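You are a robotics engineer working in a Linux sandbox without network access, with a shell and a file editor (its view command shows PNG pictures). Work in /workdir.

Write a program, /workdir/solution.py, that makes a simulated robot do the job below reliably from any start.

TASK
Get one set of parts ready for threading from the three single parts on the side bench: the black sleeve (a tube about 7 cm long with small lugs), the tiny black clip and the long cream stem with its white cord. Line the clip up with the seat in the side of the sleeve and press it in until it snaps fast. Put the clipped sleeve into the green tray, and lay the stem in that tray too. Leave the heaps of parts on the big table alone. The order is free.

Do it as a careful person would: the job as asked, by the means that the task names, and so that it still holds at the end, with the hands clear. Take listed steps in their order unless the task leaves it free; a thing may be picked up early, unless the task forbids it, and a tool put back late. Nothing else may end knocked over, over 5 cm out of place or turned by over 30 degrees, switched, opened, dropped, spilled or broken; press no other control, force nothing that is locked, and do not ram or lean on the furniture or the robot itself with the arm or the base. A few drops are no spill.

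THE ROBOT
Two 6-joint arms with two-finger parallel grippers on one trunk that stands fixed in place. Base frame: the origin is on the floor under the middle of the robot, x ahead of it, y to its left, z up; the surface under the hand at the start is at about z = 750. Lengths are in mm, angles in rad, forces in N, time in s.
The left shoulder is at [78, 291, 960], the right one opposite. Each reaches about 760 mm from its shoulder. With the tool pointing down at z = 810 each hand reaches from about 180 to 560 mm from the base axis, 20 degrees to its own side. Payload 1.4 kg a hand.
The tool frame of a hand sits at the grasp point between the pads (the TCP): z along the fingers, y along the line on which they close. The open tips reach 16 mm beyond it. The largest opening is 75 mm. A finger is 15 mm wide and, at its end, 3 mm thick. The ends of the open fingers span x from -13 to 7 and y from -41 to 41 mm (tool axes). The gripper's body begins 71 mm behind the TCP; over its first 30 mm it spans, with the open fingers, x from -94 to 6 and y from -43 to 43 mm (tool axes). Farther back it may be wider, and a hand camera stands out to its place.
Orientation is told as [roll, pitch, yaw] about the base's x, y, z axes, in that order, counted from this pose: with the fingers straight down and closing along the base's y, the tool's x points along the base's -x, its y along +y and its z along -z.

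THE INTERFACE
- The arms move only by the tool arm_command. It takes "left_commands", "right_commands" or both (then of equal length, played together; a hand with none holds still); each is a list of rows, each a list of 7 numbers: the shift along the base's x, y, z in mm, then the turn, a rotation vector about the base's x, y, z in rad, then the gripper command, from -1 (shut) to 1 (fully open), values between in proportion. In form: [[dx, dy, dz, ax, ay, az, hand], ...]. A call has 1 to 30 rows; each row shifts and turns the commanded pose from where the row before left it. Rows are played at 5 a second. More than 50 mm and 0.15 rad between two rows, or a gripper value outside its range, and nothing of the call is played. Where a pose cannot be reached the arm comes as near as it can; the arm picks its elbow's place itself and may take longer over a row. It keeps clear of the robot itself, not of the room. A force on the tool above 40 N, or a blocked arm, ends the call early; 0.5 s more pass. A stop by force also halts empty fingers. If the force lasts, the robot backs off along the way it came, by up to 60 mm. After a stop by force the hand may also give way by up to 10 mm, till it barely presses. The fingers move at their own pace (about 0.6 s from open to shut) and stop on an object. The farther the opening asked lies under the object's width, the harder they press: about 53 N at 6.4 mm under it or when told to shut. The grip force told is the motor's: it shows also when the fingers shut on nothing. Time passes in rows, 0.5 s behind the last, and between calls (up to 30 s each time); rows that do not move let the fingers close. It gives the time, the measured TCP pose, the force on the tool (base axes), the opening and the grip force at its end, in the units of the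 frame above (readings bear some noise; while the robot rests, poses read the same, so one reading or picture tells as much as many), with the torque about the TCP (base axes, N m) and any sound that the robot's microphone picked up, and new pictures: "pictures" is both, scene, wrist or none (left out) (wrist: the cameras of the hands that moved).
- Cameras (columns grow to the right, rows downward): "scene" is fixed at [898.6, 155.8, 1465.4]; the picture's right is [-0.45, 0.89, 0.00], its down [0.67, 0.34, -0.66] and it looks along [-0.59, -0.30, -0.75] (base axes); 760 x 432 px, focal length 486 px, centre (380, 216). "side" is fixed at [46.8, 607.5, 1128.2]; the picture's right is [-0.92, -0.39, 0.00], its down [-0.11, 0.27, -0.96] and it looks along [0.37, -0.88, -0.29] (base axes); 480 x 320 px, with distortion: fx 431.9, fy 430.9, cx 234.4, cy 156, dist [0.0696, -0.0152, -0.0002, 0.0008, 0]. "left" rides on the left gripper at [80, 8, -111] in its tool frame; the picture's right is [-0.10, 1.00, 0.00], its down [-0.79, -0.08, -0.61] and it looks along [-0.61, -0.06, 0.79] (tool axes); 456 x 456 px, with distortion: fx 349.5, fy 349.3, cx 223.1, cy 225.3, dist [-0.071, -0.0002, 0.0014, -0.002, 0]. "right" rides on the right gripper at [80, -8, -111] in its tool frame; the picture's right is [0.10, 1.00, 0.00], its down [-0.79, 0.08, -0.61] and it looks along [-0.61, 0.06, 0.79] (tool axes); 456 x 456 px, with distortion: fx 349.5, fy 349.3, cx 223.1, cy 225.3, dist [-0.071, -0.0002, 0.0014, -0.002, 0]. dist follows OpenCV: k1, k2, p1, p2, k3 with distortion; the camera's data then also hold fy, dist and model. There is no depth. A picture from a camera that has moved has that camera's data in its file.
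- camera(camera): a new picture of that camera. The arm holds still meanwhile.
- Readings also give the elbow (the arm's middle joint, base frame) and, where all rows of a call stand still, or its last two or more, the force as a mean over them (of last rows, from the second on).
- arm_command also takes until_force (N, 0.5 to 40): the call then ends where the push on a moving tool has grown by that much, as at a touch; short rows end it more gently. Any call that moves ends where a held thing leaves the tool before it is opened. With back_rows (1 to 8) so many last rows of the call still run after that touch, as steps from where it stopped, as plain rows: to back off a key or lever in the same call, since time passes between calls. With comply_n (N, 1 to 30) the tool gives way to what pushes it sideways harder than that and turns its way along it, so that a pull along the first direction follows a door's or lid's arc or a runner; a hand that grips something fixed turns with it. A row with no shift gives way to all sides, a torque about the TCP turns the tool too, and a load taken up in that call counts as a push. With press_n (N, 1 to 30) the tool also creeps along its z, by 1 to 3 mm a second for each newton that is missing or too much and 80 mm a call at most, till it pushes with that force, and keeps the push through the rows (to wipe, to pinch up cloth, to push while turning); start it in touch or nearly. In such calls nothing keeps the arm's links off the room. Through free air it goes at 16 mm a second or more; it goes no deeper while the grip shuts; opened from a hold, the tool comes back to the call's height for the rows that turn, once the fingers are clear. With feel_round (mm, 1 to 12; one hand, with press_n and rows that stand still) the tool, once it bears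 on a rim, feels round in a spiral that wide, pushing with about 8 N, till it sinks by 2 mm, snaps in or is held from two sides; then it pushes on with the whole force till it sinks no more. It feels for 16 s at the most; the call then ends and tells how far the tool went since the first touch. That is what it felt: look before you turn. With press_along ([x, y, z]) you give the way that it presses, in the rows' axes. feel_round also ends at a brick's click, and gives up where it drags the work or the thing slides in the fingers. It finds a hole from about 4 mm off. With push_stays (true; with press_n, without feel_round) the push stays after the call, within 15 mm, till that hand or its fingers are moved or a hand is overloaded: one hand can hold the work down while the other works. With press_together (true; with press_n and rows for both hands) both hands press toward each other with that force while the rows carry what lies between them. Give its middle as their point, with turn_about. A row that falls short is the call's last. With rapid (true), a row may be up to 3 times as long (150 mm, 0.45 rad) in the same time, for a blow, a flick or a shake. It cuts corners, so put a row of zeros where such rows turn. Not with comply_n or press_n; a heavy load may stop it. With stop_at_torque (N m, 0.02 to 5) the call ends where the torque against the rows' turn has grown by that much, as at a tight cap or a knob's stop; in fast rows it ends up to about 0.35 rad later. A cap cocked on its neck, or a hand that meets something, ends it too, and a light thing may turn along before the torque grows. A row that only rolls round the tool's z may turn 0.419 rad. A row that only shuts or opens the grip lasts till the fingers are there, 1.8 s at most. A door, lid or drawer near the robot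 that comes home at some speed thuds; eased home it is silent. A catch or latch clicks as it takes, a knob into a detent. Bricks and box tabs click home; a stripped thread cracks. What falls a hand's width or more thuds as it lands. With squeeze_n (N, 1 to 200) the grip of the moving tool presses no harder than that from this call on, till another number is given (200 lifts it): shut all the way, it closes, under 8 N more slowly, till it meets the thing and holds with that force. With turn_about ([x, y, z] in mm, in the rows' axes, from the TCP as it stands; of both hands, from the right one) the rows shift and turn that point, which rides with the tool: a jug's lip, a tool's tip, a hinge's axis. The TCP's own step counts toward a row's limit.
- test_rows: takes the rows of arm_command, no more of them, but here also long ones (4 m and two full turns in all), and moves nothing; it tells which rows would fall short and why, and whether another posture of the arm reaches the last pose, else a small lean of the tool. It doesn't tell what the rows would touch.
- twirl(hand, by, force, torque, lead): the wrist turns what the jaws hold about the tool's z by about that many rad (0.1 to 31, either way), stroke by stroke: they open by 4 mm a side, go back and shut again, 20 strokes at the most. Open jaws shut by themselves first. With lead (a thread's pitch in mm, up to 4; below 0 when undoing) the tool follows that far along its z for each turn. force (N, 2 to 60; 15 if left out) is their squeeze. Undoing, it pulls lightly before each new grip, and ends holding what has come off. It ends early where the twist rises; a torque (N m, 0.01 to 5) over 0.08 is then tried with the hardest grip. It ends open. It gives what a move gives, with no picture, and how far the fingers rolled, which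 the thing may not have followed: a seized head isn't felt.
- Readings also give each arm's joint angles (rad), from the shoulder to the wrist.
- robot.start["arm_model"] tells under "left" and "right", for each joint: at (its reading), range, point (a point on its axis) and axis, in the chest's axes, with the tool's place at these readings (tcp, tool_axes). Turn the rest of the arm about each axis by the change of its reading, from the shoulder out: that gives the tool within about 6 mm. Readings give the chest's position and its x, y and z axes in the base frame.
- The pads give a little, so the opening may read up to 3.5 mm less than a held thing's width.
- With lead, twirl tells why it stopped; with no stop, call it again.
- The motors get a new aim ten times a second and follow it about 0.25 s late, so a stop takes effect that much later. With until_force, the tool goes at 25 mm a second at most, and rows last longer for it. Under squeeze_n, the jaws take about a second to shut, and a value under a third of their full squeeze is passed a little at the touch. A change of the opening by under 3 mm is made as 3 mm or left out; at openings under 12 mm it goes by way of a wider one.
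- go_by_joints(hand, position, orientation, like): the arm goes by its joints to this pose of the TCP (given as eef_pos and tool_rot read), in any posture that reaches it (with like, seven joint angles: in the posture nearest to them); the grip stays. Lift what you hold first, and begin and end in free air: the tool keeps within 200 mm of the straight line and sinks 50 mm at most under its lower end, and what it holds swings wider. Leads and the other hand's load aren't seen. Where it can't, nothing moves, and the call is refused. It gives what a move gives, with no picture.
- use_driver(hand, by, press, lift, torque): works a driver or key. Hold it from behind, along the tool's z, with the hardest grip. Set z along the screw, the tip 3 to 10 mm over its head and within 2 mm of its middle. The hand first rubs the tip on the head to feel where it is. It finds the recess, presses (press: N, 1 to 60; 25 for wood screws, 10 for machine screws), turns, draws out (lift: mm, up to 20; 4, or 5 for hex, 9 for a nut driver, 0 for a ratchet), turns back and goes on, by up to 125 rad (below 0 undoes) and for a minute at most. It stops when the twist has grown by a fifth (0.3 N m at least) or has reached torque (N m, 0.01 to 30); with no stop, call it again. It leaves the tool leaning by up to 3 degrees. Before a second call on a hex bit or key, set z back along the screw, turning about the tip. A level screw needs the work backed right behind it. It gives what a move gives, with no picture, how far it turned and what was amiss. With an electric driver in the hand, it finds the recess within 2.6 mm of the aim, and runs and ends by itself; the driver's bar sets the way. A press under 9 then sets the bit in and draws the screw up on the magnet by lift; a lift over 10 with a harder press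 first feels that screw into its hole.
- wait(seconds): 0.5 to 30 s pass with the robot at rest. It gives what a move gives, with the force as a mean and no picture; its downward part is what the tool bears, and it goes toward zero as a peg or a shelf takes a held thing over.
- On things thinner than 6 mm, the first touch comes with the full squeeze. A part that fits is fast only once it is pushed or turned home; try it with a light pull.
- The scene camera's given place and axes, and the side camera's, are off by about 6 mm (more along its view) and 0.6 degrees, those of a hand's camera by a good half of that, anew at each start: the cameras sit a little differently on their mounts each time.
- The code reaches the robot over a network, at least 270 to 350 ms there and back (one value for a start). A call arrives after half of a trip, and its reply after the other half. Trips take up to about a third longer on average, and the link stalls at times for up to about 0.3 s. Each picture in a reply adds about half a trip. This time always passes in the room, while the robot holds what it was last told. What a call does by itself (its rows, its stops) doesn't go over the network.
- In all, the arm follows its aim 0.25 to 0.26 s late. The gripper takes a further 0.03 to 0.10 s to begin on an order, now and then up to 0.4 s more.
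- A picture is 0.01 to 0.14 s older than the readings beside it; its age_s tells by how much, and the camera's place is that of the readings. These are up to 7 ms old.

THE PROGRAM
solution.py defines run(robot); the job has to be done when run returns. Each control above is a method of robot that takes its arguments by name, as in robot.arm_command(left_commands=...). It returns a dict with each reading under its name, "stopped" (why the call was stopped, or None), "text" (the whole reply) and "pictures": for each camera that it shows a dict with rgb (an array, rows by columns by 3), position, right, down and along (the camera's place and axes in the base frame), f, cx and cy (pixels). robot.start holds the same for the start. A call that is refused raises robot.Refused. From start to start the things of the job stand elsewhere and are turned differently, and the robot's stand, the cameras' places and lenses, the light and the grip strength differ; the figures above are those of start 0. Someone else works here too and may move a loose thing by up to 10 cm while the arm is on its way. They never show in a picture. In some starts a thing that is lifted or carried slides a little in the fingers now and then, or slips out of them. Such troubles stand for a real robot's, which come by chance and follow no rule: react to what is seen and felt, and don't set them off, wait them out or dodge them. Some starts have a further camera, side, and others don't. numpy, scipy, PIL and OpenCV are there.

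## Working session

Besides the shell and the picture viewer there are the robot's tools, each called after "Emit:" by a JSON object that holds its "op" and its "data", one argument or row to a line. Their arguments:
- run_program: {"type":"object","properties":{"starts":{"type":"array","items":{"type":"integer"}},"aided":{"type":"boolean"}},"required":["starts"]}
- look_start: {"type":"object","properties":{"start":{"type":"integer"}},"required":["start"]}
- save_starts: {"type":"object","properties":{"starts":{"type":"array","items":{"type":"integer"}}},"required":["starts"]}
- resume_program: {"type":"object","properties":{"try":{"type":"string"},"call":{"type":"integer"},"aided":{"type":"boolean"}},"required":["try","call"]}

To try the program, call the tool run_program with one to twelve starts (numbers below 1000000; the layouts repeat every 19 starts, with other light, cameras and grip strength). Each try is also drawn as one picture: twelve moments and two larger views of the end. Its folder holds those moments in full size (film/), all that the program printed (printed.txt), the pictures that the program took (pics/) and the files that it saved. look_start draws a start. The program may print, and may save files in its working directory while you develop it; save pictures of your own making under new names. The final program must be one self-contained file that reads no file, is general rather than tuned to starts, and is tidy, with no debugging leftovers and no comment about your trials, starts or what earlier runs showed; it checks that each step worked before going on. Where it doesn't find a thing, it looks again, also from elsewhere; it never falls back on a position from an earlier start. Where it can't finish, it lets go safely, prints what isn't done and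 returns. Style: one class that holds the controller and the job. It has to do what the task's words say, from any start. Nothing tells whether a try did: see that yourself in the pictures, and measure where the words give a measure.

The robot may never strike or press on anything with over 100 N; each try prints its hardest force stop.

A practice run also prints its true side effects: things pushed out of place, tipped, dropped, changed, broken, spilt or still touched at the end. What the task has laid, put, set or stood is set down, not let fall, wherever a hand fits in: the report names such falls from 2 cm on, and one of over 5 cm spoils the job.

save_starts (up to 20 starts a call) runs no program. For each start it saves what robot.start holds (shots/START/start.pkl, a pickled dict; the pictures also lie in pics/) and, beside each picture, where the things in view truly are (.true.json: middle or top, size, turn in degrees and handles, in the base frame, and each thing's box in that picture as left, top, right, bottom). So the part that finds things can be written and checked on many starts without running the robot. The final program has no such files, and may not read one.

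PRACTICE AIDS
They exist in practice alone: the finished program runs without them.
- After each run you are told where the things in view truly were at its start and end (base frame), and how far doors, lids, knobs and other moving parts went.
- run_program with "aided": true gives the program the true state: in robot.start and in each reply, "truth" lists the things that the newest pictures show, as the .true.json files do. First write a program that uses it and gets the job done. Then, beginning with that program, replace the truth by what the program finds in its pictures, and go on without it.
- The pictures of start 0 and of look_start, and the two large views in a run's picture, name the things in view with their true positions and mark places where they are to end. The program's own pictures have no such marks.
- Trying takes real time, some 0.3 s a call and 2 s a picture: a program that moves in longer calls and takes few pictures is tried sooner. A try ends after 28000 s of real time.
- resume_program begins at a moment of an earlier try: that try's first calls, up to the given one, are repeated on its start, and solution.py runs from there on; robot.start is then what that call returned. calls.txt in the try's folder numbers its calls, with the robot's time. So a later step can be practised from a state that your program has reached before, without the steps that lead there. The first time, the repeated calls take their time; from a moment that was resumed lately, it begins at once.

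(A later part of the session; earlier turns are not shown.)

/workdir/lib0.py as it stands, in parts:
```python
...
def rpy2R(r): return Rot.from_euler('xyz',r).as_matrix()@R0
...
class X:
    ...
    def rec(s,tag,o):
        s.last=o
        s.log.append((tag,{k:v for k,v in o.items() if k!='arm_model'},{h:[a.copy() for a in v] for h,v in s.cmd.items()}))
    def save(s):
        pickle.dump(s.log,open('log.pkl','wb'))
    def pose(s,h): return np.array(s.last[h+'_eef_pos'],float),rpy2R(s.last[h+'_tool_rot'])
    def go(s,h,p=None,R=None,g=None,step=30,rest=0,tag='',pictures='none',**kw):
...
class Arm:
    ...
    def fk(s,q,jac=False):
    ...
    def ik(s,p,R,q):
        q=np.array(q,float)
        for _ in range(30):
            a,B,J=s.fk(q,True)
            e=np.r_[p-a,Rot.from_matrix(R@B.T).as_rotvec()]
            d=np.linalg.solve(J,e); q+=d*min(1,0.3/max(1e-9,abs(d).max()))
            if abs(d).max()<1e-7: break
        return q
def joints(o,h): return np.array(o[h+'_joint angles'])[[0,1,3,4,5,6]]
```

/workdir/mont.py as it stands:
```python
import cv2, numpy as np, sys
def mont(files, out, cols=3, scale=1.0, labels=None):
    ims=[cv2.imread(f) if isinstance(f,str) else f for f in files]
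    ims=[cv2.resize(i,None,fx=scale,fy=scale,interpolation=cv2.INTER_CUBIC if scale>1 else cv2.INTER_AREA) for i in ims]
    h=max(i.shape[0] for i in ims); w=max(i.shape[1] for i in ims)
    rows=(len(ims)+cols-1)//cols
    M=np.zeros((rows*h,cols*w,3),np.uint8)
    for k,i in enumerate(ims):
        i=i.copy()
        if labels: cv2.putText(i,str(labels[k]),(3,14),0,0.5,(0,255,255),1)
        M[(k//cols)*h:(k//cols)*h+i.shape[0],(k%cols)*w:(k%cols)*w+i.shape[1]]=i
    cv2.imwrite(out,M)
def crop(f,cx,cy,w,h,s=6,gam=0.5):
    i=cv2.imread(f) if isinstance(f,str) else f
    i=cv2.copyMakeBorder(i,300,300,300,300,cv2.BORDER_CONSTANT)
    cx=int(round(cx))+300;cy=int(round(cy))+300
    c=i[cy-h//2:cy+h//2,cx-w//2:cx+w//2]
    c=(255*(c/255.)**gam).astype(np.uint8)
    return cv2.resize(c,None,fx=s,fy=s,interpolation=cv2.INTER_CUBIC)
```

```bash
cd /workdir; python3 -c "import matplotlib; print(matplotlib.__version__)"; cat > a2.py <<'EOF'
from lib0 import *
import sys
np.set_printoptions(linewidth=200,suppress=True)
L=pickle.load(open('runs/003_start0/log.pkl','rb'))
st=pickle.load(open('shots/0/start.pkl','rb'))
h='left'
A=Arm(st['arm_model'][h],np.array(st['chest position']))
q0=None
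for tag,o,c in L[1:]:
    q=joints(o,h); qc=A.ik(*c[h],q); qm=A.ik(np.array(o[h+'_eef_pos']),rpy2R(o[h+'_tool_rot']),q)
    if q0 is None: q0=qc
    J=A.fk(q,True)[2].copy(); J[:3]/=1000
    tau=J.T@np.r_[o[h+'_force'],o[h+'_moment']]
    if tag in('c1','j0','j1','j2','j3'): print(tag,((qc-q0)*1000).round().astype(int),((q-q0)*1000).round(0).astype(int),((qm-q)*1000).round(1),tau.round(2))
EOF
python3 a2.py
```

```text
c1 [0 0 0 0 0 0] [  0 -12 -11  11  -4  -2] [-0.9 -1.8  2.9 -2.3  0.3 -0.9] [-0.1  -0.37 -0.13  0.14 -0.01 -0.03]
j0 [5 0 0 0 0 0] [  2 -12  -4   6  -4   2] [ 0.1  0.3  0.7 -1.5  0.7 -2. ] [-0.1  -0.1   0.33  0.39  0.05 -0.09]
j0 [10  0  0  0  0  0] [  9 -12  -1   1  -4   0] [-0.7 -0.3  0.6 -0.9  1.1 -0.7] [-0.25 -0.57 -0.45 -0.06  0.03 -0.06]
j0 [15  0  0  0  0  0] [ 14 -12  -1   1  -4   2] [-0.5 -0.1  0.7 -1.2  1.1 -0.5] [-0.24 -0.46 -0.28  0.05  0.05 -0.03]
j0 [20  0  0  0  0  0] [ 19 -12  -1  -1  -4   2] [ 0.7 -0.1  1.4 -0.7  1.7 -1.4] [-0.07 -0.47 -0.2   0.14 -0.05 -0.02]
j0 [25  0  0  0  0  0] [ 22 -12   3  -3  -4   2] [ 0.7 -0.2  0.4 -0.8  1.1 -0.3] [-0.14 -0.13  0.31  0.39  0.05 -0.1 ]
j0 [30  0  0  0  0  0] [ 31 -12   3  -3  -4   0] [-0.8  1.1 -0.7 -0.3  0.5  1.2] [ 0.15 -0.19  0.13  0.27 -0.09 -0.05]
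j0 [25  0  0  0  0  0] [ 28 -12   3  -3  -4   0] [-1.1  0.6 -1.2  0.7  0.5 -1.2] [-0.16 -0.16  0.21  0.29  0.06 -0.06]
j0 [20  0  0  0  0  0] [ 26 -12   3  -3  -4   3] [-0.6 -0.6  0.6 -0.7  1.2 -0.7] [ 0.07 -0.13  0.03  0.13 -0.03 -0.06]
j0 [15  0  0  0  0  0] [ 22 -12   3  -3  -4   2] [-0.9 -0.4  1.5 -2.4  0.3  0.1] [ 0.18 -0.39 -0.43 -0.12 -0.15  0.03]
j0 [10  0  0  0  0  0] [ 16 -12   3  -3  -4   2] [-1.1 -0.2  1.7 -1.6  1.9 -1.2] [ 0.21 -0.07  0.3   0.32 -0.15  0.01]
j0 [5 0 0 0 0 0] [  9 -12   3  -3  -4   2] [ 0.3  0.2  0.  -0.4  2.   0.2] [ 0.32 -0.47  0.13  0.43 -0.21 -0.04]
j0 [0 0 0 0 0 0] [  7 -12   3  -3  -4   2] [-0.8  1.6 -0.9  0.8  0.8 -0.9] [ 0.5  -0.13  0.54  0.57 -0.27  0.02]
j0 [-5  0  0  0  0  0] [  0 -12   3  -3  -4   2] [-1.1  2.1 -1.7  1.1  0.8 -1.1] [-0.03 -0.49 -0.36 -0.01 -0.06  0.05]
j0 [-10   0   0   0   0   0] [ -9 -12   3  -5  -2   0] [ 0.2  0.   1.7  0.2 -0.1  0.2] [ 0.3  -0.69 -0.55 -0.06 -0.23 -0.01]
j0 [-15   0   0   0   0   0] [-12 -12   3  -3  -2   0] [ 0.1  0.3  2.1 -2.5 -0.1 -0.9] [ 0.14 -0.36 -0.09  0.13 -0.12  0.  ]
j0 [-20   0   0   0   0   0] [-18 -12   5  -5  -2   0] [-0.4 -0.3  0.2 -0.  -0.1 -0.4] [ 0.15 -0.72 -0.88 -0.33 -0.14  0.05]
j0 [-25   0   0   0   0   0] [-21 -12   5  -5  -2  -2] [-0.1 -0.6  1.1 -0.6 -0.1 -0.1] [ 0.15 -0.46 -0.39 -0.04 -0.16  0.05]
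j0 [-30   0   0   0   0   0] [-26 -12   5  -5  -2  -2] [-1.1  1.2 -1.3  1.7 -1.3  0.9] [-0.03 -0.46 -0.39 -0.07 -0.02  0.01]
j0 [-25   0   0   0   0   0] [-25 -12   5  -3  -2   0] [ 0.7  0.4 -0.1 -0.8 -1.2  0.6] [ 0.39 -0.03  0.41  0.4  -0.2  -0.07]
j0 [-20   0   0   0   0   0] [-23 -10   5  -5  -2   0] [ 0.1 -1.3 -0.1  0.9 -1.3  0.1] [-0.13 -0.13  0.43  0.51 -0.01 -0.11]
j0 [-15   0   0   0   0   0] [-19 -10   3  -3  -2  -2] [ 0.1 -0.4  1.4 -0.8 -0.5  0.1] [ 0.03  0.3   1.19  0.9   0.04 -0.08]
j0 [-10   0   0   0   0   0] [-12 -10   3  -3  -2   0] [-0.3 -0.1  1.2 -1.6 -1.3 -0.4] [-0.25 -0.46 -0.11  0.22  0.05 -0.04]
j0 [-5  0  0  0  0  0] [ -7 -10   5  -3  -2   0] [-1.2  0.6 -3.2  0.7 -0.5 -1.2] [ 0.06 -0.16 -0.08  0.03 -0.04 -0.01]
j0 [0 0 0 0 0 0] [ -4 -10   5  -5  -2   0] [-1.  -1.2  0.6  0.1 -1.3 -1. ] [-0.33 -0.36 -0.22  0.04  0.13 -0.08]
j1 [0 5 0 0 0 0] [-4 -3  3  1 -4  0] [ 0.4 -0.7  1.  -0.3  1.1  0.4] [ 0.09  0.22  0.94  0.73 -0.05 -0.08]
j1 [ 0 10  0  0  0  0] [-4 -1  3  1 -4  0] [-0.4  0.5  0.5 -1.5 -0.1 -0.4] [ 0.33  0.05  0.69  0.6  -0.14 -0.09]
j1 [ 0 15  0  0  0  0] [-2  2  5 -3 -4  0] [-0.3  0.1  0.3  0.2  0.9 -0.3] [-0.31  0.41  1.95  1.46  0.23 -0.21]
j1 [ 0 20  0  0  0  0] [-4  6  5 -1 -4  0] [-0.3 -0.7  0.7  0.1  1.8 -1.3] [-0.12  0.18  0.78  0.59  0.09 -0.06]
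j1 [ 0 25  0  0  0  0] [-4 16  5  2 -4  0] [-1.3 -0.5 -0.2  1.  -0.4 -2.5] [-0.06  0.58  1.84  1.32  0.06 -0.13]
j1 [ 0 30  0  0  0  0] [-4 16  5  1 -4  0] [ 0.3  0.4  0.2 -0.8  0.7 -0.9] [-0.06 -0.16  0.71  0.79  0.02 -0.07]
j1 [ 0 25  0  0  0  0] [-4 20  3  2 -4  0] [ 0.1 -0.2  0.5 -0.8  1.2 -1.1] [ 0.27  0.47  2.    1.55 -0.11 -0.15]
j1 [ 0 20  0  0  0  0] [-5 21 -2  2  0  0] [-0.5 -0.7  0.9 -0.8  0.1 -0.7] [ 0.12 -0.51 -1.27 -0.84 -0.06  0.18]
j1 [ 0 15  0  0  0  0] [-5 20 -2  2  0  0] [-2.4 -0.   0.6 -1.3 -1.5 -2.5] [ 0.15 -0.32 -1.66 -1.28 -0.05  0.21]
j1 [ 0 10  0  0  0  0] [-2 20  1 -1  2  2] [-1.8 -1.   1.4 -1.6 -0.7 -0.9] [ 0.35  0.24  0.5   0.27 -0.12  0.04]
j1 [0 5 0 0 0 0] [-2 20  1  2  2  2] [ 0.6 -1.1 -0.4  1.  -0.9 -0.5] [-0.01  0.86  0.48 -0.17  0.08  0.01]
j1 [0 0 0 0 0 0] [ 3 14  1  2  2  3] [-1.  -0.3 -1.   0.9 -0.4  1. ] [-0.14  0.16 -0.36 -0.48  0.04  0.01]
j1 [ 0 -5  0  0  0  0] [3 6 1 1 2 3] [-0.9 -1.   1.7 -1.2 -1.1  1.1] [-0.33  0.17 -0.49 -0.54  0.16  0.02]
j1 [  0 -10   0   0   0   0] [ 2 -1  1 -1  2  3] [-0.5 -0.3  0.4  0.9  0.7  0.5] [-0.12 -0.24 -1.09 -0.87  0.05  0.07]
j1 [  0 -15   0   0   0   0] [ 0 -1  1  1  2  3] [ 0.6 -1.4  0.5 -0.   0.7  0.6] [-0.14  0.41  0.28 -0.04  0.09  0.01]
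j1 [  0 -20   0   0   0   0] [ 2 -5  1 -1  2  3] [-1.4  0.4 -1.8  1.7 -0.8  1.6] [-0.01  0.53 -0.16 -0.5   0.07  0.02]
j1 [  0 -25   0   0   0   0] [  0 -13   1  -1   2   3] [-0.  -0.5 -0.6  0.7 -0.6 -0.1] [-0.38 -0.18 -1.12 -0.9   0.19  0.05]
j1 [  0 -30   0   0   0   0] [  0 -13  -2   4   2   3] [-0.4  0.   0.4  0.9 -0.8  0.6] [-0.38  0.83  0.69  0.08  0.25 -0.12]
j1 [  0 -25   0   0   0   0] [  0 -13  -1   2   2   3] [-0.3 -0.3 -0.9  1.9  0.4  0.7] [-0.25  0.17 -0.37 -0.44  0.07  0.05]
j1 [  0 -20   0   0   0   0] [ -2 -13  -1   2   2  -4] [-0.2 -0.  -0.7  1.  -1.9 -0.3] [-0.01 -0.07 -1.09 -1.01 -0.04  0.13]
j1 [  0 -15   0   0   0   0] [  0 -12  -2   2   2  -2] [ 0.4 -0.4  0.4  0.7  0.3  0.3] [ 0.3   0.62  1.37  0.85 -0.05 -0.08]
j1 [  0 -10   0   0   0   0] [  0 -13  -1   2   2  -2] [-0.2 -1.   1.3 -1.7 -0.7 -0.3] [-0.05 -0.5  -0.72 -0.35  0.02  0.01]
j1 [ 0 -5  0  0  0  0] [  0 -12  -1   6   2  -2] [ 0.8 -1.3  0.8 -1.1  0.8  0.7] [ 0.16 -0.2  -0.48 -0.28 -0.09  0.03]
j1 [0 0 0 0 0 0] [ 2 -8 -2  8  2 -2] [ 0.4 -0.1 -0.6 -1.4  0.   0.3] [-0.26 -0.07 -0.01  0.08  0.16 -0.07]
j2 [0 0 5 0 0 0] [ 0 -8  1  1  2 -2] [-0.8 -1.6  2.4 -2.3 -1.2  0.2] [ 0.14 -0.69 -0.58 -0.04 -0.1   0.07]
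j2 [ 0  0 10  0  0  0] [ 2 -8  5 -1  2 -2] [-0.9 -0.4 -1.   0.6 -0.8  0.1] [-0.14 -0.52 -0.42 -0.05  0.07 -0.02]
j2 [ 0  0 15  0  0  0] [ 2 -7  5  4  2 -2] [-1.5  0.9 -1.6  0.3 -0.5 -1.5] [-0.06 -0.8  -0.67 -0.11 -0.06  0.05]
j2 [ 0  0 20  0  0  0] [-2 -7 17  1  0 -2] [ 0.7  1.6 -1.8  1.1  0.2 -1.4] [ 0.42  0.14  1.2   0.99 -0.09 -0.03]
j2 [ 0  0 25  0  0  0] [ 2 -7 19  1  0 -2] [-0.7  2.  -2.2  1.9  0.7 -0.7] [-0.13 -0.52 -0.32  0.02  0.06 -0.03]
j2 [ 0  0 30  0  0  0] [ 2 -7 22  4  2 -2] [-1.3  1.7 -0.1  1.  -0.2 -1.4] [ 0.2   0.29  0.89  0.58 -0.04 -0.06]
j2 [ 0  0 25  0  0  0] [ 2 -7 24 -1  2 -2] [ 0.1  0.7 -1.1 -0.3 -0.5  1.1] [-0.11 -0.59 -1.43 -0.87 -0.01  0.07]
j2 [ 0  0 20  0  0  0] [ 0 -7 22  1  2 -2] [-0.7  1.7 -0.   1.2 -0.7 -0.8] [ 0.17  0.23  1.19  0.9  -0.05 -0.05]
j2 [ 0  0 15  0  0  0] [ 0 -5 20  1  2 -2] [ 0.9 -0.9  0.7 -0.7  0.9  0.9] [ 0.19  0.61  1.97  1.39 -0.04 -0.16]
j2 [ 0  0 10  0  0  0] [ 2 -5 13  2  2 -2] [-0.2  1.6 -0.1  1.6 -0.2 -0.2] [-0.16  0.49  2.02  1.51  0.09 -0.21]
j2 [0 0 5 0 0 0] [ 2 -5  5  4  2 -2] [ 0.5  2.  -3.5  2.  -0.1  0.5] [-0.24  0.04 -0.32 -0.29  0.12  0.01]
j2 [0 0 0 0 0 0] [ 0 -3 -2  4  2 -2] [-0.1  0.2 -0.7  1.6  0.7 -0.1] [-0.01 -0.06  0.65  0.68 -0.03 -0.08]
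j2 [ 0  0 -5  0  0  0] [ 2 -3 -6 -1  2 -2] [-1.7  2.2 -1.4  1.7 -1.2  0.3] [-0.01  0.34  1.03  0.72  0.01 -0.09]
j2 [  0   0 -10   0   0   0] [  2  -1 -13   2   2  -2] [-0.7 -0.4  0.8  1.1 -0.3 -0.7] [-0.11 -0.2  -0.4  -0.21  0.08 -0.02]
j2 [  0   0 -15   0   0   0] [  0  -1 -16   4   2  -2] [-0.4 -0.6  1.3 -0.2 -1.3 -0.5] [ 0.13  0.84  1.7   1.02  0.03 -0.12]
j2 [  0   0 -20   0   0   0] [ -2  -1 -20   2   0  -2] [-0.4  0.4  0.6  1.3  0.  -0.5] [ 0.3   0.86  1.46  0.81 -0.03 -0.04]
j2 [  0   0 -25   0   0   0] [  0  -1 -25   2   0  -2] [-0.4 -1.1  2.3 -0.4 -0.3 -0.6] [ 0.04  0.42  1.16  0.83  0.06 -0.12]
j2 [  0   0 -30   0   0   0] [  0   0 -34   6   0  -2] [ 0.2 -1.1  2.9 -1.4  0.5 -0. ] [-0.35  0.75  2.1   1.47  0.25 -0.2 ]
j2 [  0   0 -25   0   0   0] [  0  -1 -32   2   0  -2] [-0.   0.7 -0.5  1.9  0.3 -0.3] [-0.09 -0.09 -0.18 -0.08  0.07 -0.02]
j2 [  0   0 -20   0   0   0] [ -2  -1 -28   1   0  -2] [ 0.6 -0.1  0.   0.5  0.5  0.4] [-0.06 -0.12 -0.16 -0.08  0.02  0.02]
j2 [  0   0 -15   0   0   0] [  0  -1 -18  -3   0  -2] [-0.9 -0.5 -0.   0.6  1.4  1. ] [-0.29 -0.77 -1.45 -0.82  0.1   0.09]
j2 [  0   0 -10   0   0   0] [ -2  -1 -16   1   0  -2] [ 0.9 -1.5  2.  -2.8  1.2  0.8] [ 0.32 -0.7  -1.02 -0.51 -0.17  0.07]
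j2 [ 0  0 -5  0  0  0] [ -2  -1 -15   1   0  -2] [ 0.6 -1.3  2.2 -2.1  0.9  0.5] [ 0.09 -0.4  -0.8  -0.49 -0.07  0.09]
j2 [0 0 0 0 0 0] [ 2 -1 -1  1  2 -2] [-0.5 -0.2 -0.   0.  -1.  -0.5] [-0.02 -0.25 -0.84 -0.57 -0.01  0.01]
j3 [0 0 0 5 0 0] [ 0 -1 -1  1  2 -2] [-1.1 -1.   1.5 -0.5 -1.  -1.1] [ 0.19 -0.2  -0.4  -0.21 -0.08  0.04]
j3 [ 0  0  0 10  0  0] [ 0 -1 -1  8  0 -2] [-0.2 -1.1  2.1 -1.7  1.3 -0.2] [ 0.04 -0.16  0.1   0.18 -0.01 -0.03]
j3 [ 0  0  0 15  0  0] [-2 -1  1  8  0 -2] [-0.1 -0.4 -0.2 -0.5  0.2 -0.1] [ 0.01 -0.5  -0.99 -0.56 -0.05  0.12]
j3 [ 0  0  0 20  0  0] [ 0 -1  1 16  0 -2] [-0.7 -0.6 -0.2  0.3  0.1 -0.8] [ 0.01 -0.19 -0.62 -0.46 -0.01  0.04]
j3 [ 0  0  0 25  0  0] [ 0 -1  1 23  0 -2] [-1.3  0.7 -0.6  1.8 -0.6 -1.4] [ 0.27  0.07  0.48  0.36 -0.07 -0.04]
j3 [ 0  0  0 30  0  0] [ 0 -1  1 25  0 -2] [-1.9 -0.   0.2 -0.2 -0.6 -0.1] [ 0.16 -0.19 -0.38 -0.25 -0.09  0.01]
j3 [ 0  0  0 25  0  0] [-2 -1  1 25  0 -2] [-0.6  0.3  0.1 -0.5 -0.6 -0.8] [ 0.54  0.38  1.04  0.71 -0.21 -0.01]
j3 [ 0  0  0 20  0  0] [ 0 -1  1 25  0 -2] [-0.9  0.6 -0.5 -0.3 -0.6 -1.1] [-0.02  0.37  0.27  0.03  0.05 -0.02]
j3 [ 0  0  0 15  0  0] [ 0 -1  1 18  0 -2] [-0.9 -0.7  1.3 -0.3  0.5 -1. ] [ 0.43  0.49  1.03  0.64 -0.13 -0.01]
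j3 [ 0  0  0 10  0  0] [ 0 -1  1 15  0 -2] [-0.1 -0.9  1.2  0.2  0.1 -0.1] [ 0.23 -0.15 -0.02  0.09 -0.08  0.01]
j3 [0 0 0 5 0 0] [-2 -1  1 13  0 -2] [0.5 0.  0.3 1.3 0.7 0.5] [ 0.12  0.05  0.19  0.15 -0.07  0.04]
j3 [0 0 0 0 0 0] [-2 -1  1  8  2 -2] [ 0.3  0.1 -0.7  1.2  0.6  0.3] [-0.09 -0.11  0.    0.1   0.08 -0.  ]
j3 [ 0  0  0 -5  0  0] [ 0 -1  1  8  2 -2] [-1.6 -1.   1.2 -2.4  0.1  0.4] [ 0.12  0.25  0.68  0.47 -0.04 -0.04]
j3 [  0   0   0 -10   0   0] [  2  -1   3 -13   2   0] [-1.2 -0.6  1.8 -0.8 -0.3 -1.2] [ 0.15 -0.36 -0.71 -0.41 -0.08  0.05]
j3 [  0   0   0 -15   0   0] [  2  -1   3 -12   2   0] [-1.2  0.7  0.1 -0.2  1.3 -1.3] [ 0.21  0.7   1.83  1.23 -0.04 -0.13]
j3 [  0   0   0 -20   0   0] [ -2  -1   3 -15   2   0] [ 0.2 -1.2  1.2 -0.3 -0.7 -1.9] [ 0.09  0.06  0.26  0.25 -0.01 -0.02]
j3 [  0   0   0 -25   0   0] [ -2  -1   3 -15   2   0] [ 0.1 -0.5 -0.   0.2 -0.7  0. ] [ 0.16  0.47  0.71  0.38 -0.04  0.03]
j3 [  0   0   0 -30   0   0] [  0  -1   3 -31   2   0] [-1.8 -0.1  0.   0.7 -0.9  0. ] [ 0.02 -0.4  -0.5  -0.21 -0.06  0.04]
j3 [  0   0   0 -25   0   0] [  0  -1   3 -31   2   0] [-0.2 -0.2  0.2  0.7 -0.9 -0.4] [-0.24 -0.06 -0.38 -0.31  0.09 -0.02]
j3 [  0   0   0 -20   0   0] [  0  -1   3 -20   2   0] [-0.7 -1.4  1.8 -2.9 -0.4 -0.8] [ 0.01  0.28  0.52  0.31  0.05 -0.04]
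j3 [  0   0   0 -15   0   0] [  0  -1   3 -20   2   0] [-0.1 -1.3  1.6 -2.8 -0.4 -0.2] [-0.12  0.09  0.07 -0.01  0.09 -0.  ]
j3 [  0   0   0 -10   0   0] [  0  -1   1 -12   2   0] [-0.7  0.8  0.   1.5 -0.9 -0.8] [ 0.09  0.39  0.84  0.5   0.   -0.06]
j3 [ 0  0  0 -5  0  0] [ -2  -1   3 -12   2   0] [ 0.9 -0.6 -1.   0.2  0.3 -1.1] [ 0.37 -0.14 -0.37 -0.29 -0.19  0.09]
j3 [0 0 0 0 0 0] [-2 -1  1 -1  2  0] [ 0.6 -1.2  0.2 -0.8  0.2  0.6] [-0.08  0.01 -0.15 -0.16  0.1   0.03]Traceback (most recent call last):
  File "<string>", line 1, in <module>
    import matplotlib; print(matplotlib.__version__)
    ^^^^^^^^^^^^^^^^^
ModuleNotFoundError: No module named 'matplotlib'
```

```bash
cd /workdir; cat > e3.py <<'EOF'
def run(robot):
    x=X(robot)
    P=np.pi
    # left looks at right's fingers from the side
    x.go('right',[330,-120,850],rpy2R([0,0,0]),g=-1,rest=3)
    x.go('left',[330,40,850],rpy2R([0,0,-P/2]),rest=2,pictures='wrist')
    x.go('left',[330,0,850],rpy2R([0,0,-P/2]),rest=2)
    x.go('right',[330,-120,800],rpy2R([0,0,0]),g=-1,rest=3)
    x.cam('left'); x.cam('scene'); x.cam('side')
    x.go('right',[330,-200,900],rpy2R([0,0,0]),g=1,rest=1)
    # close looks at the clip and sleeve: pitched forward
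    def look(h,tgt,yaw,pitch,dist,up):
        R=rpy2R([0,pitch,yaw])
        cam=np.array([80,8 if h=='left' else -8,-111.]); a=np.array([-.61,-.06 if h=='left' else .06,.79]); dn=np.array([-.79,0,-.61])
        v=a-dn*up; v/=np.linalg.norm(v)
        p=np.array(tgt)-R@(cam+v*dist)
        print('look',p.round())
        if p[2]<772: print('too low'); return
        x.go(h,p+[0,0,20],R,rest=0)
        x.go(h,p,R,rest=2,pictures='wrist')
    look('left',[330,70,753],0,-0.5,95,0.5)
    look('left',[330,70,753],0,-0.7,75,0.5)
    look('left',[330,70,753],-P/2,-0.5,95,0.5)
    look('left',[330,70,753],0.8,-0.5,95,0.5)
    x.go('left',[330,100,860],rpy2R([0,0,0]))
    look('left',[294,-32,762],-0.68,-0.3,115,0.45)
    look('left',[294,-32,762],-0.68-P/2,-0.3,115,0.45)
    look('left',[294,-32,762],-0.68-P/2,-0.6,85,0.45)
    x.save()
EOF
cat lib0.py e3.py > solution.py
```

```text
(no output)
```

Emit:
{"op": "run_program", "data": {
  "starts": [0],
  "aided": true
}}

```text
start 0: the program ran to its end; ended at 28 s after 15 calls; force stops 0; side effects: none; picture: runs/004_start0/film.png
truly, at the start (base frame, mm): spare black sleeve middle [294.0, -32.0, 758.0], turned -39.0 degrees; green tray middle [575.0, -173.0, 776.0], turned 2.0 degrees; spare stem middle [439.0, -74.0, 754.0], turned 10.0 degrees; loose clip middle [330.0, 70.0, 752.0], turned 180.0 degrees; stem's tied cord middle [339.0, -191.0, 752.0]
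truly, at the end (base frame, mm): spare black sleeve middle [294.0, -32.0, 758.0], turned -39.0 degrees; green tray middle [575.0, -173.0, 776.0], turned 2.0 degrees; spare stem middle [439.0, -74.0, 754.0], turned 10.0 degrees; loose clip middle [330.0, 70.0, 752.0], turned 180.0 degrees; stem's tied cord middle [339.0, -191.0, 752.0]
 right t 2.3 cmd [ 330. -120.  850.] err [3.  0.7 6.1] rerr [ 0.4 -0.4  0.2] F [-0.1, -1.2, 2.0] gap 0.0 39.3 
 left t 6.2 cmd [330.  40. 850.] err [2.  2.1 5.3] rerr [-0.5 -0.1  2. ] F [0.2, -0.1, 2.0] gap 75.0 0.0 
 left t 7.5 cmd [330.   0. 850.] err [ 1.9 42.2  5.3] rerr [-0.5 -0.1  2. ] F [1.0, 0.2, 0.9] gap 75.0 0.0 
 right t 8.6 cmd [ 330. -120.  800.] err [ 2.7  0.6 55.8] rerr [ 0.4 -0.4  0.2] F [0.9, -1.3, 1.5] gap 0.0 39.3 
 right t 12.4 cmd [ 330. -200.  900.] err [-1.4 -0.7 44.4] rerr [-0.2  0.8 -0.2] F [-0.3, 0.5, -2.0] gap 75.0 0.0 
look [393.  67. 767.]
too low
look [404.  66. 767.]
too low
look [327.   7. 767.]
too low
look [376. 113. 767.]
too low
 left t 15.8 cmd [330. 100. 860.] err [ 1.3 42.6 -0.2] rerr [0.3 0.5 1.4] F [4.3, -3.1, -0.6] gap 75.0 0.0 
look [332. -65. 778.]
 left t 17.9 cmd [332.4 -65.2 798.4] err [ 0.8 44.6  2.6] rerr [-0.4  0.5  2.1] F [-2.5, 0.9, 1.2] gap 75.0 0.1 
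 left t 19.4 cmd [332.4 -65.2 778.4] err [ 3.5 40.6  7.5] rerr [-1.1  0.   1.9] F [-0.3, -0.5, 1.2] gap 75.0 0.0 
look [261. -70. 778.]
 left t 23.1 cmd [260.8 -70.4 798.4] err [ 1.8 46.3 -3.5] rerr [1.3 0.8 2. ] F [-0.7, 1.9, -1.5] gap 75.0 0.1 
 left t 24.5 cmd [260.8 -70.4 778.4] err [ 5.9 40.8  8.2] rerr [-0.1 -0.1  2.1] F [-0.3, 0.4, 1.0] gap 75.0 0.2 
look [250. -81. 773.]
 left t 26.2 cmd [250.  -81.1 792.5] err [ 2.7 44.5 -1.5] rerr [1.4 0.9 1.6] F [3.4, -5.3, -2.3] gap 75.0 0.2 
 left t 27.7 cmd [250.  -81.1 772.5] err [ 6.2 41.9  7.1] rerr [ 0.2 -0.   1.7] F [-0.3, -0.1, 1.9] gap 75.0 0.1
```

```bash
cd /workdir; python3 -c "
import pickle
L=pickle.load(open('runs/004_start0/log.pkl','rb'))
for i in (3,4): print([l for l in L[i][1]['text'].split('\n') if not l.startswith(('left_','right_','chest'))], [k for k in L[i][1].keys() if not k.startswith(('left_','right_','chest'))])
from mont import *
import glob
f=sorted(glob.glob('runs/004_start0/pics/*.png'))[4:]
print(f)
mont([crop(x,228,228,456,456,1,0.7) for x in f if 'scene' not in x],'v/a.png',3,1.0)
"
```

```text
['clock: 7.5', 'left hand out of reach, approached as far as the arm can: row 1 (row 1: the arm would meet the other arm; short by 21.0 mm and 0.0 rad)', "left joints allow a turn about the tool's z of: [0.0, 0.0]"] ['stopped', 'text', 'clock', 'left hand out of reach, approached as far as the arm can', "left joints allow a turn about the tool's z of", 'truth', 'pictures']
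['clock: 8.6', 'right hand out of reach, approached as far as the arm can: row 1 (row 1: the arm would meet the other arm; short by 25.0 mm and 0.0 rad)', "right joints allow a turn about the tool's z of: [1.571, 0.0]"] ['stopped', 'text', 'clock', 'right hand out of reach, approached as far as the arm can', "right joints allow a turn about the tool's z of", 'truth', 'pictures']
['runs/004_start0/pics/002_left.png', 'runs/004_start0/pics/006_left.png', 'runs/004_start0/pics/007_scene.png', 'runs/004_start0/pics/008_side.png', 'runs/004_start0/pics/013_left.png', 'runs/004_start0/pics/016_left.png', 'runs/004_start0/pics/018_left.png']
```

View /workdir/v/a.png

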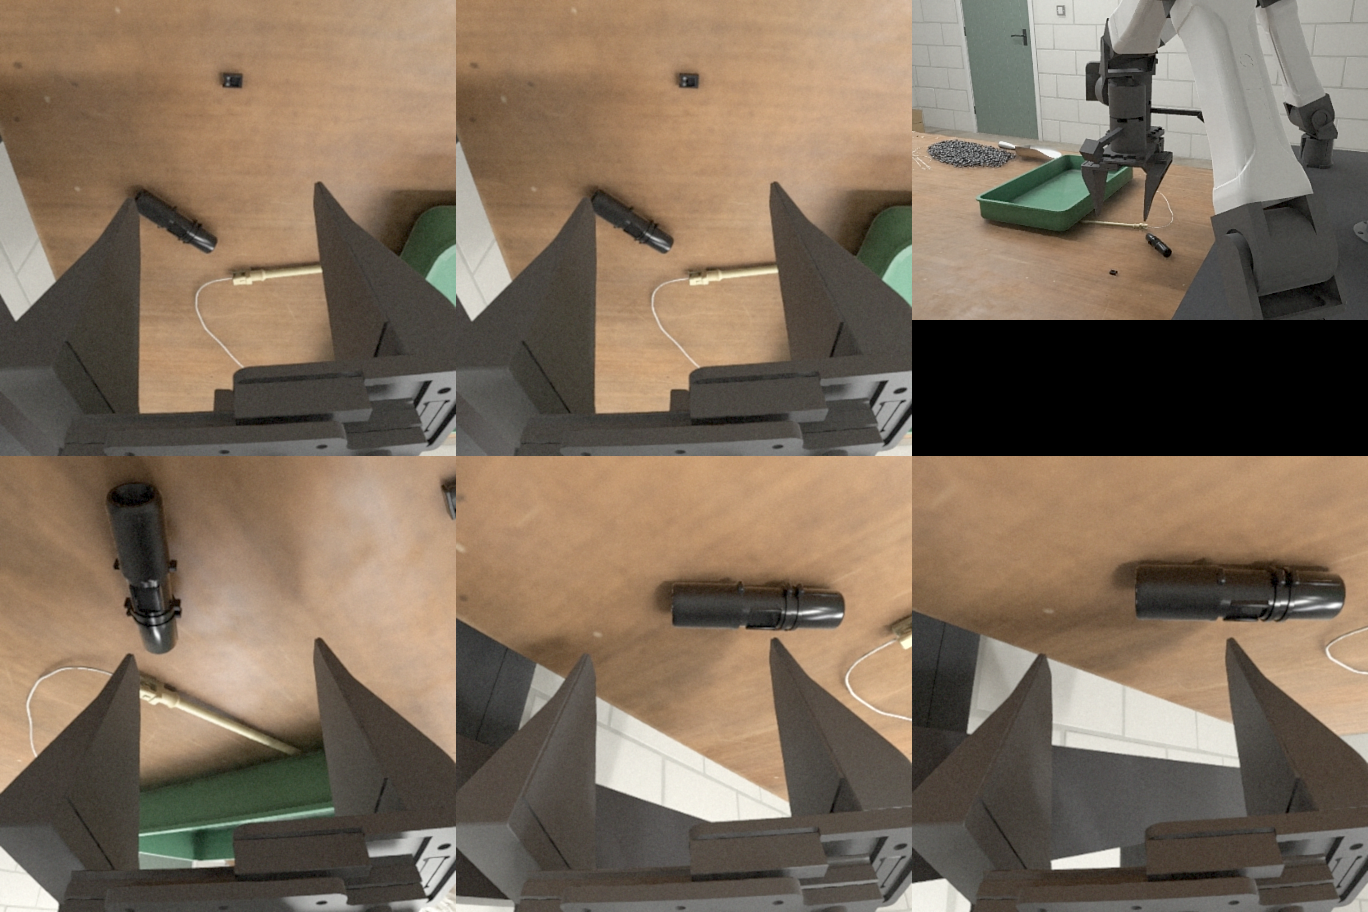

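```bash
cd /workdir; python3 -c "
from mont import *
d='runs/004_start0/pics/'
a=[cv2.rotate(crop(d+'013_left.png',145,115,110,230,4),cv2.ROTATE_90_COUNTERCLOCKWISE),crop(d+'018_left.png',328,135,230,110,4)]
mont(a,'v/a.png',1)
"
```

```text
(no output)
```

View /workdir/v/a.png

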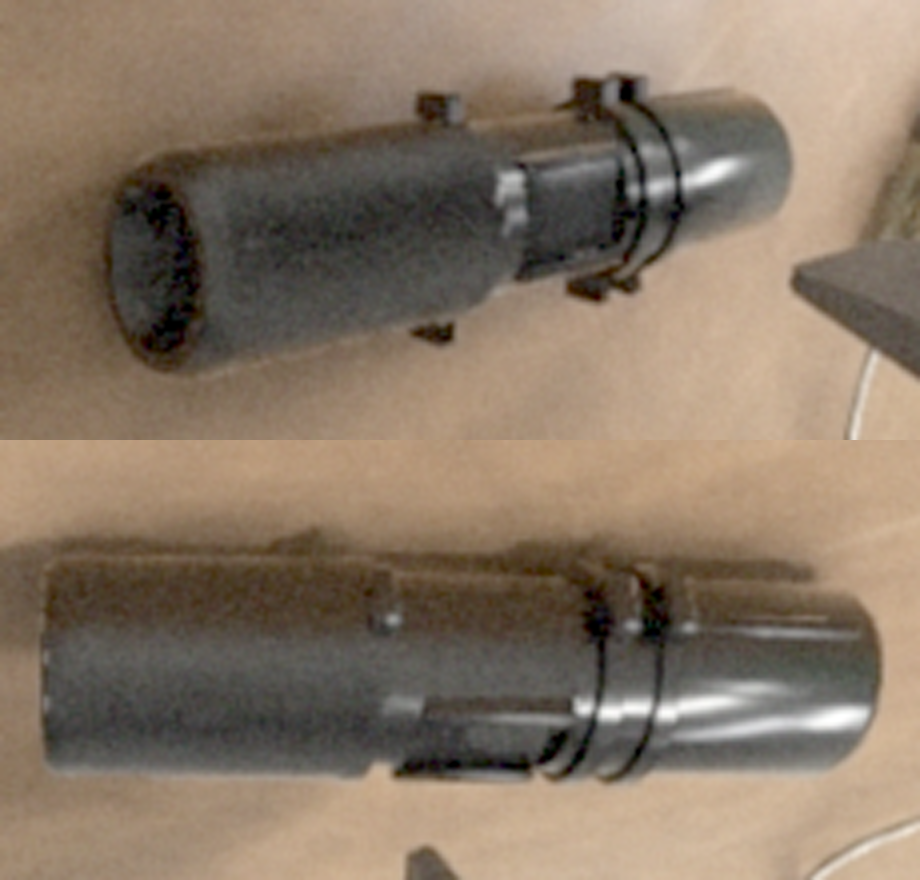

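```bash
cd /workdir; cat >> lib0.py <<'EOF'
class View:
    def __init__(s,p):
        s.rgb=p.get('rgb'); s.c=np.array(p['position'],float)
        u,_,v=np.linalg.svd(np.array([p['right'],p['down'],p['along']],float).T); s.R=u@v
        s.K=np.array([[p['f'],0,p['cx']],[0,p.get('fy',p['f']),p['cy']],[0,0,1.]]); s.D=np.array(p.get('dist',[0]*5),float)
    def proj(s,P):
        Q=(np.atleast_2d(np.array(P,float))-s.c)@s.R
        return cv2.projectPoints(Q,np.zeros(3),np.zeros(3),s.K,s.D)[0][:,0]
    def rays(s,uv):
        n=cv2.undistortPoints(np.array(uv,float).reshape(-1,1,2),s.K,s.D)[:,0]
        return np.c_[n,np.ones(len(n))]@s.R.T
    def plane(s,uv,z):
        r=s.rays(uv); return s.c+r*((z-s.c[2])/r[:,2])[:,None]
EOF
cat > a3.py <<'EOF'
from lib0 import *
import json
np.set_printoptions(linewidth=200,suppress=True,precision=1)
for s in range(19):
    st=pickle.load(open(f'shots/{s}/start.pkl','rb'))
    out=f'{s}'
    for h in('left','right'):
        v=View(st['pictures'][h]); p=np.array(st[h+'_eef_pos']); R=rpy2R(st[h+'_tool_rot'])
        g=cv2.GaussianBlur(v.rgb.astype(np.float32),(0,0),1)
        pr=v.proj([p+R@[-3,y,16] for y in(-39,39)])
        out+=f' | {h} f {v.K[0,0]} c {v.K[0,2]},{v.K[1,2]} k1 {v.D[0]} cam {R.T@(v.c-p)} tips {pr.ravel()}'
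        for t in json.load(open(f'shots/{s}/pics/000_{h}.true.json'))['things']:
            if 'clip' in t['name'] and 'box' in t:
                b=np.array(t['box']); out+=f" cliperr {v.plane([(b[:2]+b[2:])/2],752.5)[0,:2]-t['centre'][:2]}"
    if s<8: print(out)
EOF
python3 a3.py; python3 -c "
from mont import *
mont([f'shots/{s}/pics/000_{h}.png' for s in range(1,10) for h in ('left','right')],'v/a.png',6,0.66)
"
```

```text
0 | left f 349.5 c 223.1,225.3 k1 -0.071 cam [  80.4    8.2 -110.9] tips [135.5 206.5 313.5 191.8] cliperr [-2.1  8.9] | right f 349.5 c 223.1,225.3 k1 -0.071 cam [  80.6   -8.4 -110.9] tips [133.1 192.2 310.9 206.4]
1 | left f 349.5 c 223.1,225.3 k1 -0.071 cam [  80.7    8.2 -110.7] tips [135.5 206.5 313.5 192. ] cliperr [-3.6 -3.6] | right f 349.5 c 223.1,225.3 k1 -0.071 cam [  80.3   -8.7 -111.2] tips [134.  191.5 311.8 206. ]
2 | left f 349.5 c 223.1,225.3 k1 -0.071 cam [  80.3    8.2 -110.9] tips [135.4 206.1 313.4 191.4] cliperr [-0.6  5.9] | right f 349.5 c 223.1,225.3 k1 -0.071 cam [  81.1   -7.9 -111. ] tips [132.4 193.  309.9 207.4] cliperr [-11.4  21.7]
3 | left f 349.5 c 223.1,225.3 k1 -0.071 cam [  80.2    8.1 -110.8] tips [135.3 206.3 313.4 191.5] cliperr [  7.2 -13. ] | right f 349.5 c 223.1,225.3 k1 -0.071 cam [  80.5   -8.4 -110.7] tips [132.7 192.2 310.8 206.7]
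4 | left f 349.5 c 223.1,225.3 k1 -0.071 cam [  80.7    7.9 -110.7] tips [135.4 206.4 313.4 191.8] cliperr [12.5 -9.8] | right f 349.5 c 223.1,225.3 k1 -0.071 cam [  80.    -8.1 -111.1] tips [132.4 190.8 310.5 205.4]
5 | left f 349.5 c 223.1,225.3 k1 -0.071 cam [  80.4    8.2 -110.9] tips [135.1 206.8 313.  192.1] | right f 349.5 c 223.1,225.3 k1 -0.071 cam [  79.5   -7.6 -111. ] tips [131.1 189.9 309.7 204.5] cliperr [-5.6 -7. ]
6 | left f 349.5 c 223.1,225.3 k1 -0.071 cam [  80.4    7.8 -110.8] tips [136.4 206.9 314.5 192.7] cliperr [  3.4 -27.9] | right f 349.5 c 223.1,225.3 k1 -0.071 cam [  80.1   -7.4 -110.9] tips [131.1 191.7 309.3 206.7]
7 | left f 349.5 c 223.1,225.3 k1 -0.071 cam [  80.3    8.3 -110.8] tips [135.1 207.2 313.1 192.4] cliperr [ 12.5 -15.2] | right f 349.5 c 223.1,225.3 k1 -0.071 cam [  80.1   -8.3 -111.2] tips [133.6 191.5 311.6 206. ] cliperr [ 2.1 11.5]
```

View /workdir/v/a.png

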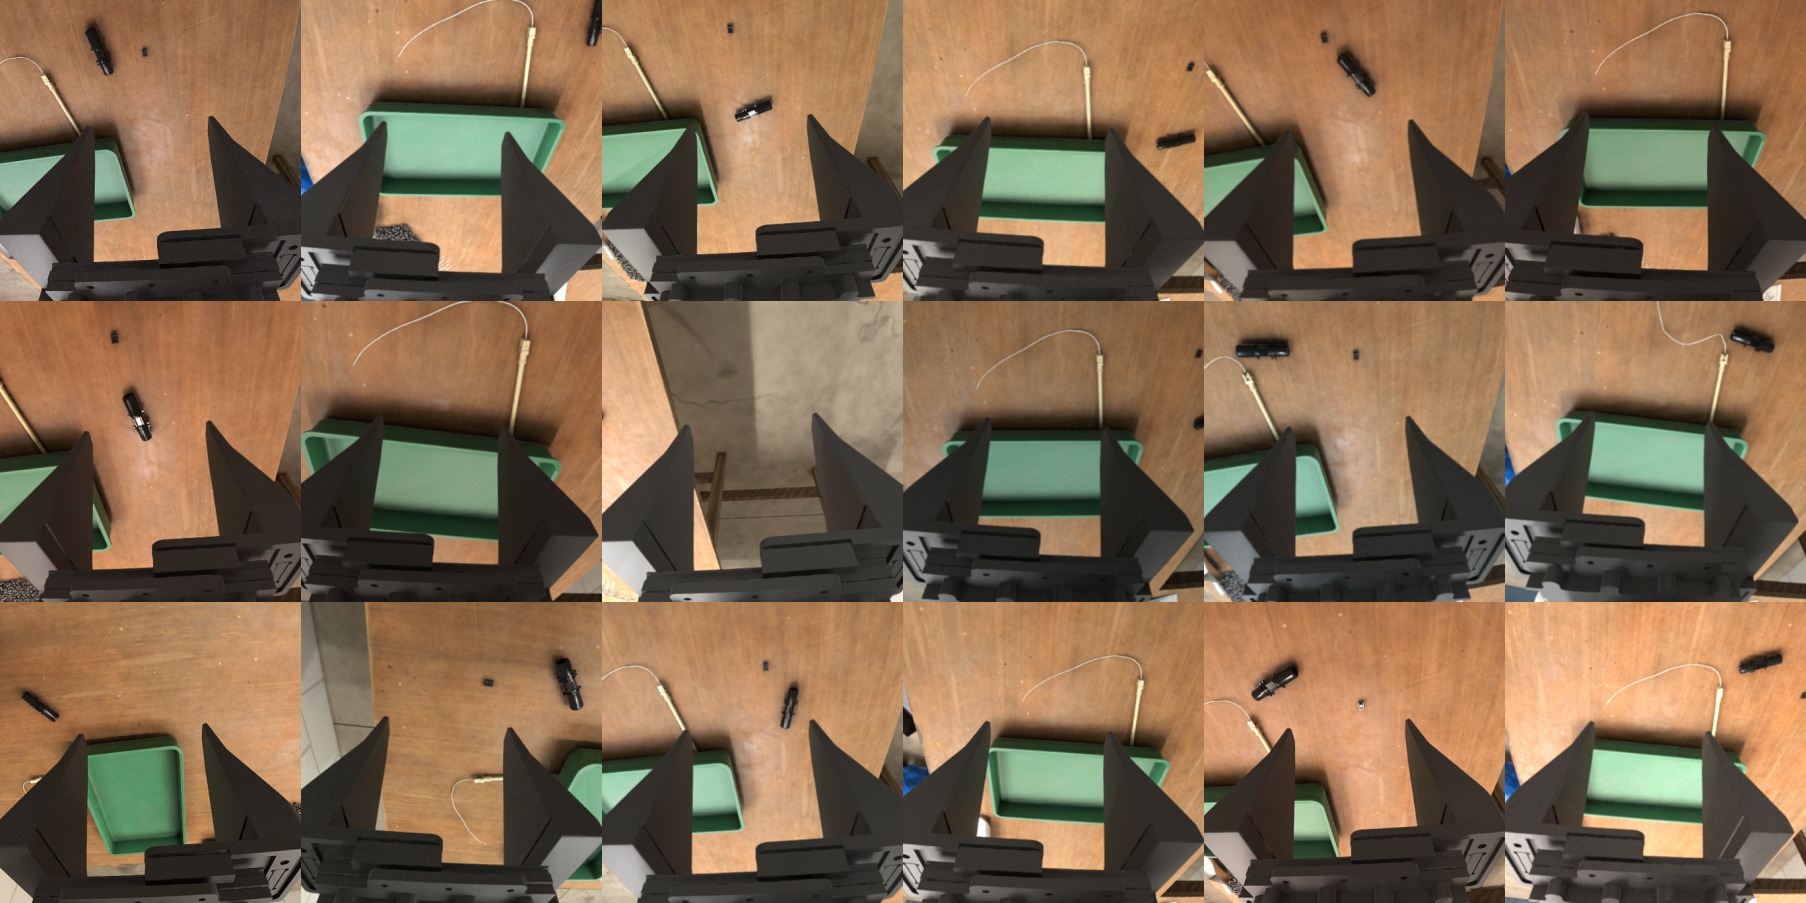

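```bash
cd /workdir; cat >> lib0.py <<'EOF'
class T(X):
    def rel(s,h,d=(0,0,0),w=(0,0,0),g=None,step=30,rest=0,tag='',pictures='none',quiet=False,n=None,**kw):
        if g is not None: s.g[h]=g
        d=np.array(d,float); w=np.array(w,float)
        n=n or max(1,int(np.ceil(max(np.linalg.norm(d)/step,np.linalg.norm(w)/0.13))))
        rows=[[*(d/n),*(w/n),s.g[h]]]*n+[[0]*6+[s.g[h]]]*rest
        rows=[[float(x) for x in r] for r in rows]
        while rows:
            a,rows=rows[:30],rows[30:]
            k=dict(kw)
            if not rows and pictures!='none': k['pictures']=pictures
            o=s.r.arm_command(**{h+'_commands':a},**k)
            if o['stopped']: break
        s.rec(tag,o)
        if not quiet: s.show(h,tag)
        return o
    def show(s,h,tag=''):
        o=s.last
        ex=[l for l in o['text'].split('\n') if not l.startswith(('left_','right_','chest','clock','left joints','right joints'))]
        print(tag,h[0],o['clock'],o[h+'_eef_pos'],np.degrees(o[h+'_tool_rot']).round(1),'F',o[h+'_force'],'gap',o[h+'_finger_gap'],o[h+'_finger_force'],*ex)
    def to(s,h,p,R=None,tol=1.5,tries=4,tag='',pic=False,**kw):
        R=s.pose(h)[1] if R is None else R
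        for i in range(tries):
            a,B=s.pose(h); d=np.array(p)-a; w=Rot.from_matrix(R@B.T).as_rotvec()
            if i and np.linalg.norm(d)<tol and np.linalg.norm(w)<0.02: break
            s.rel(h,d,w,quiet=True,tag=tag,**kw)
        s.show(h,tag)
        if pic: return s.pic(h,tag)
    def pic(s,h,tag):
        o=s.rel(h,quiet=True,tag=tag,pictures='wrist'); p=o['pictures'][h]
        cv2.imwrite(tag+'.png',p['rgb'][...,::-1]); return View(p)
    def snap(s,c,tag):
        p=s.cam(c,tag)['pictures'][c]; cv2.imwrite(tag+'.png',p['rgb'][...,::-1]); return View(p)
    def truth(s,n):
        for t in s.last.get('truth',[]):
            if n in t['name']: return {k:t[k] for k in ('centre','yaw','tilt','foot_top_z')}
EOF
cat > e4.py <<'EOF'
def run(robot):
    x=T(robot)
    P=np.pi
    x.to('right',[330,-110,800],rpy2R([0,0,0]),g=-1)
    x.to('left',[330,20,800],rpy2R([0,-0.9,-P/2]),pic=True,tag='a')
    x.to('right',[330,-130,830],rpy2R([0,0,P/2]),g=-0.7)
    x.snap('left','b')
    x.to('right',[330,-200,900],rpy2R([0,0,0]),g=1)
    x.to('left',[330,70,800],rpy2R([0,0,0]),g=-1,pic=True,tag='c')
    x.to('left',[330,70,780],rpy2R([0,0,0]),g=-0.5,pic=True,tag='d')
    x.save()
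EOF
cat lib0.py e4.py > solution.py
```

```text
(no output)
```

Emit:
{"op": "run_program", "data": {
  "starts": [0],
  "aided": true
}}

```text
start 0: the program ran to its end; ended at 36 s after 22 calls; force stops 0; side effects: none; picture: runs/005_start0/film.png
truly, at the start (base frame, mm): spare black sleeve middle [294.0, -32.0, 758.0], turned -39.0 degrees; green tray middle [575.0, -173.0, 776.0], turned 2.0 degrees; spare stem middle [439.0, -74.0, 754.0], turned 10.0 degrees; loose clip middle [330.0, 70.0, 752.0], turned 180.0 degrees; stem's tied cord middle [339.0, -191.0, 752.0]
truly, at the end (base frame, mm): spare black sleeve middle [294.0, -32.0, 758.0], turned -39.0 degrees; green tray middle [575.0, -173.0, 776.0], turned 2.0 degrees; spare stem middle [439.0, -74.0, 754.0], turned 10.0 degrees; loose clip middle [330.0, 70.0, 752.0], turned 180.0 degrees; stem's tied cord middle [339.0, -191.0, 752.0]
 r 5.4 [330.1, -110.3, 798.7] [-0.2  0.3  0. ] F [-5.7, -3.1, 0.1] gap 0.0 38.9
a l 12.4 [329.5, 20.4, 797.7] [ -0.4 -51.4 -89.6] F [1.8, -2.0, -2.3] gap 75.0 0.1
 r 19.3 [329.2, -130.4, 829.5] [ 0.1  0.1 90.2] F [2.8, 2.7, -0.4] gap 10.9 0.0
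 r 25.6 [329.7, -200.4, 899.9] [-0.1  0.   0. ] F [-0.3, -0.3, -2.2] gap 75.0 0.0
c l 30.6 [330.4, 69.7, 800.7] [ 0.1 -0.3  0.1] F [-1.4, 1.4, 1.3] gap 0.0 38.6
d l 34.1 [330.5, 70.5, 779.8] [ 0.1 -0.1  0. ] F [-0.2, -1.1, 2.5] gap 19.1 0.1
```

```bash
cd /workdir; python3 -c "
from mont import *
d='runs/005_start0/'
mont([crop(d+'a.png',228,170,300,300,2,0.7),crop(d+'b.png',228,170,300,300,2,0.7),crop(d+'c.png',228,170,150,150,4,0.7),crop(d+'d.png',228,170,150,150,4,0.7)],'v/a.png',2)
"
```

```text
(no output)
```

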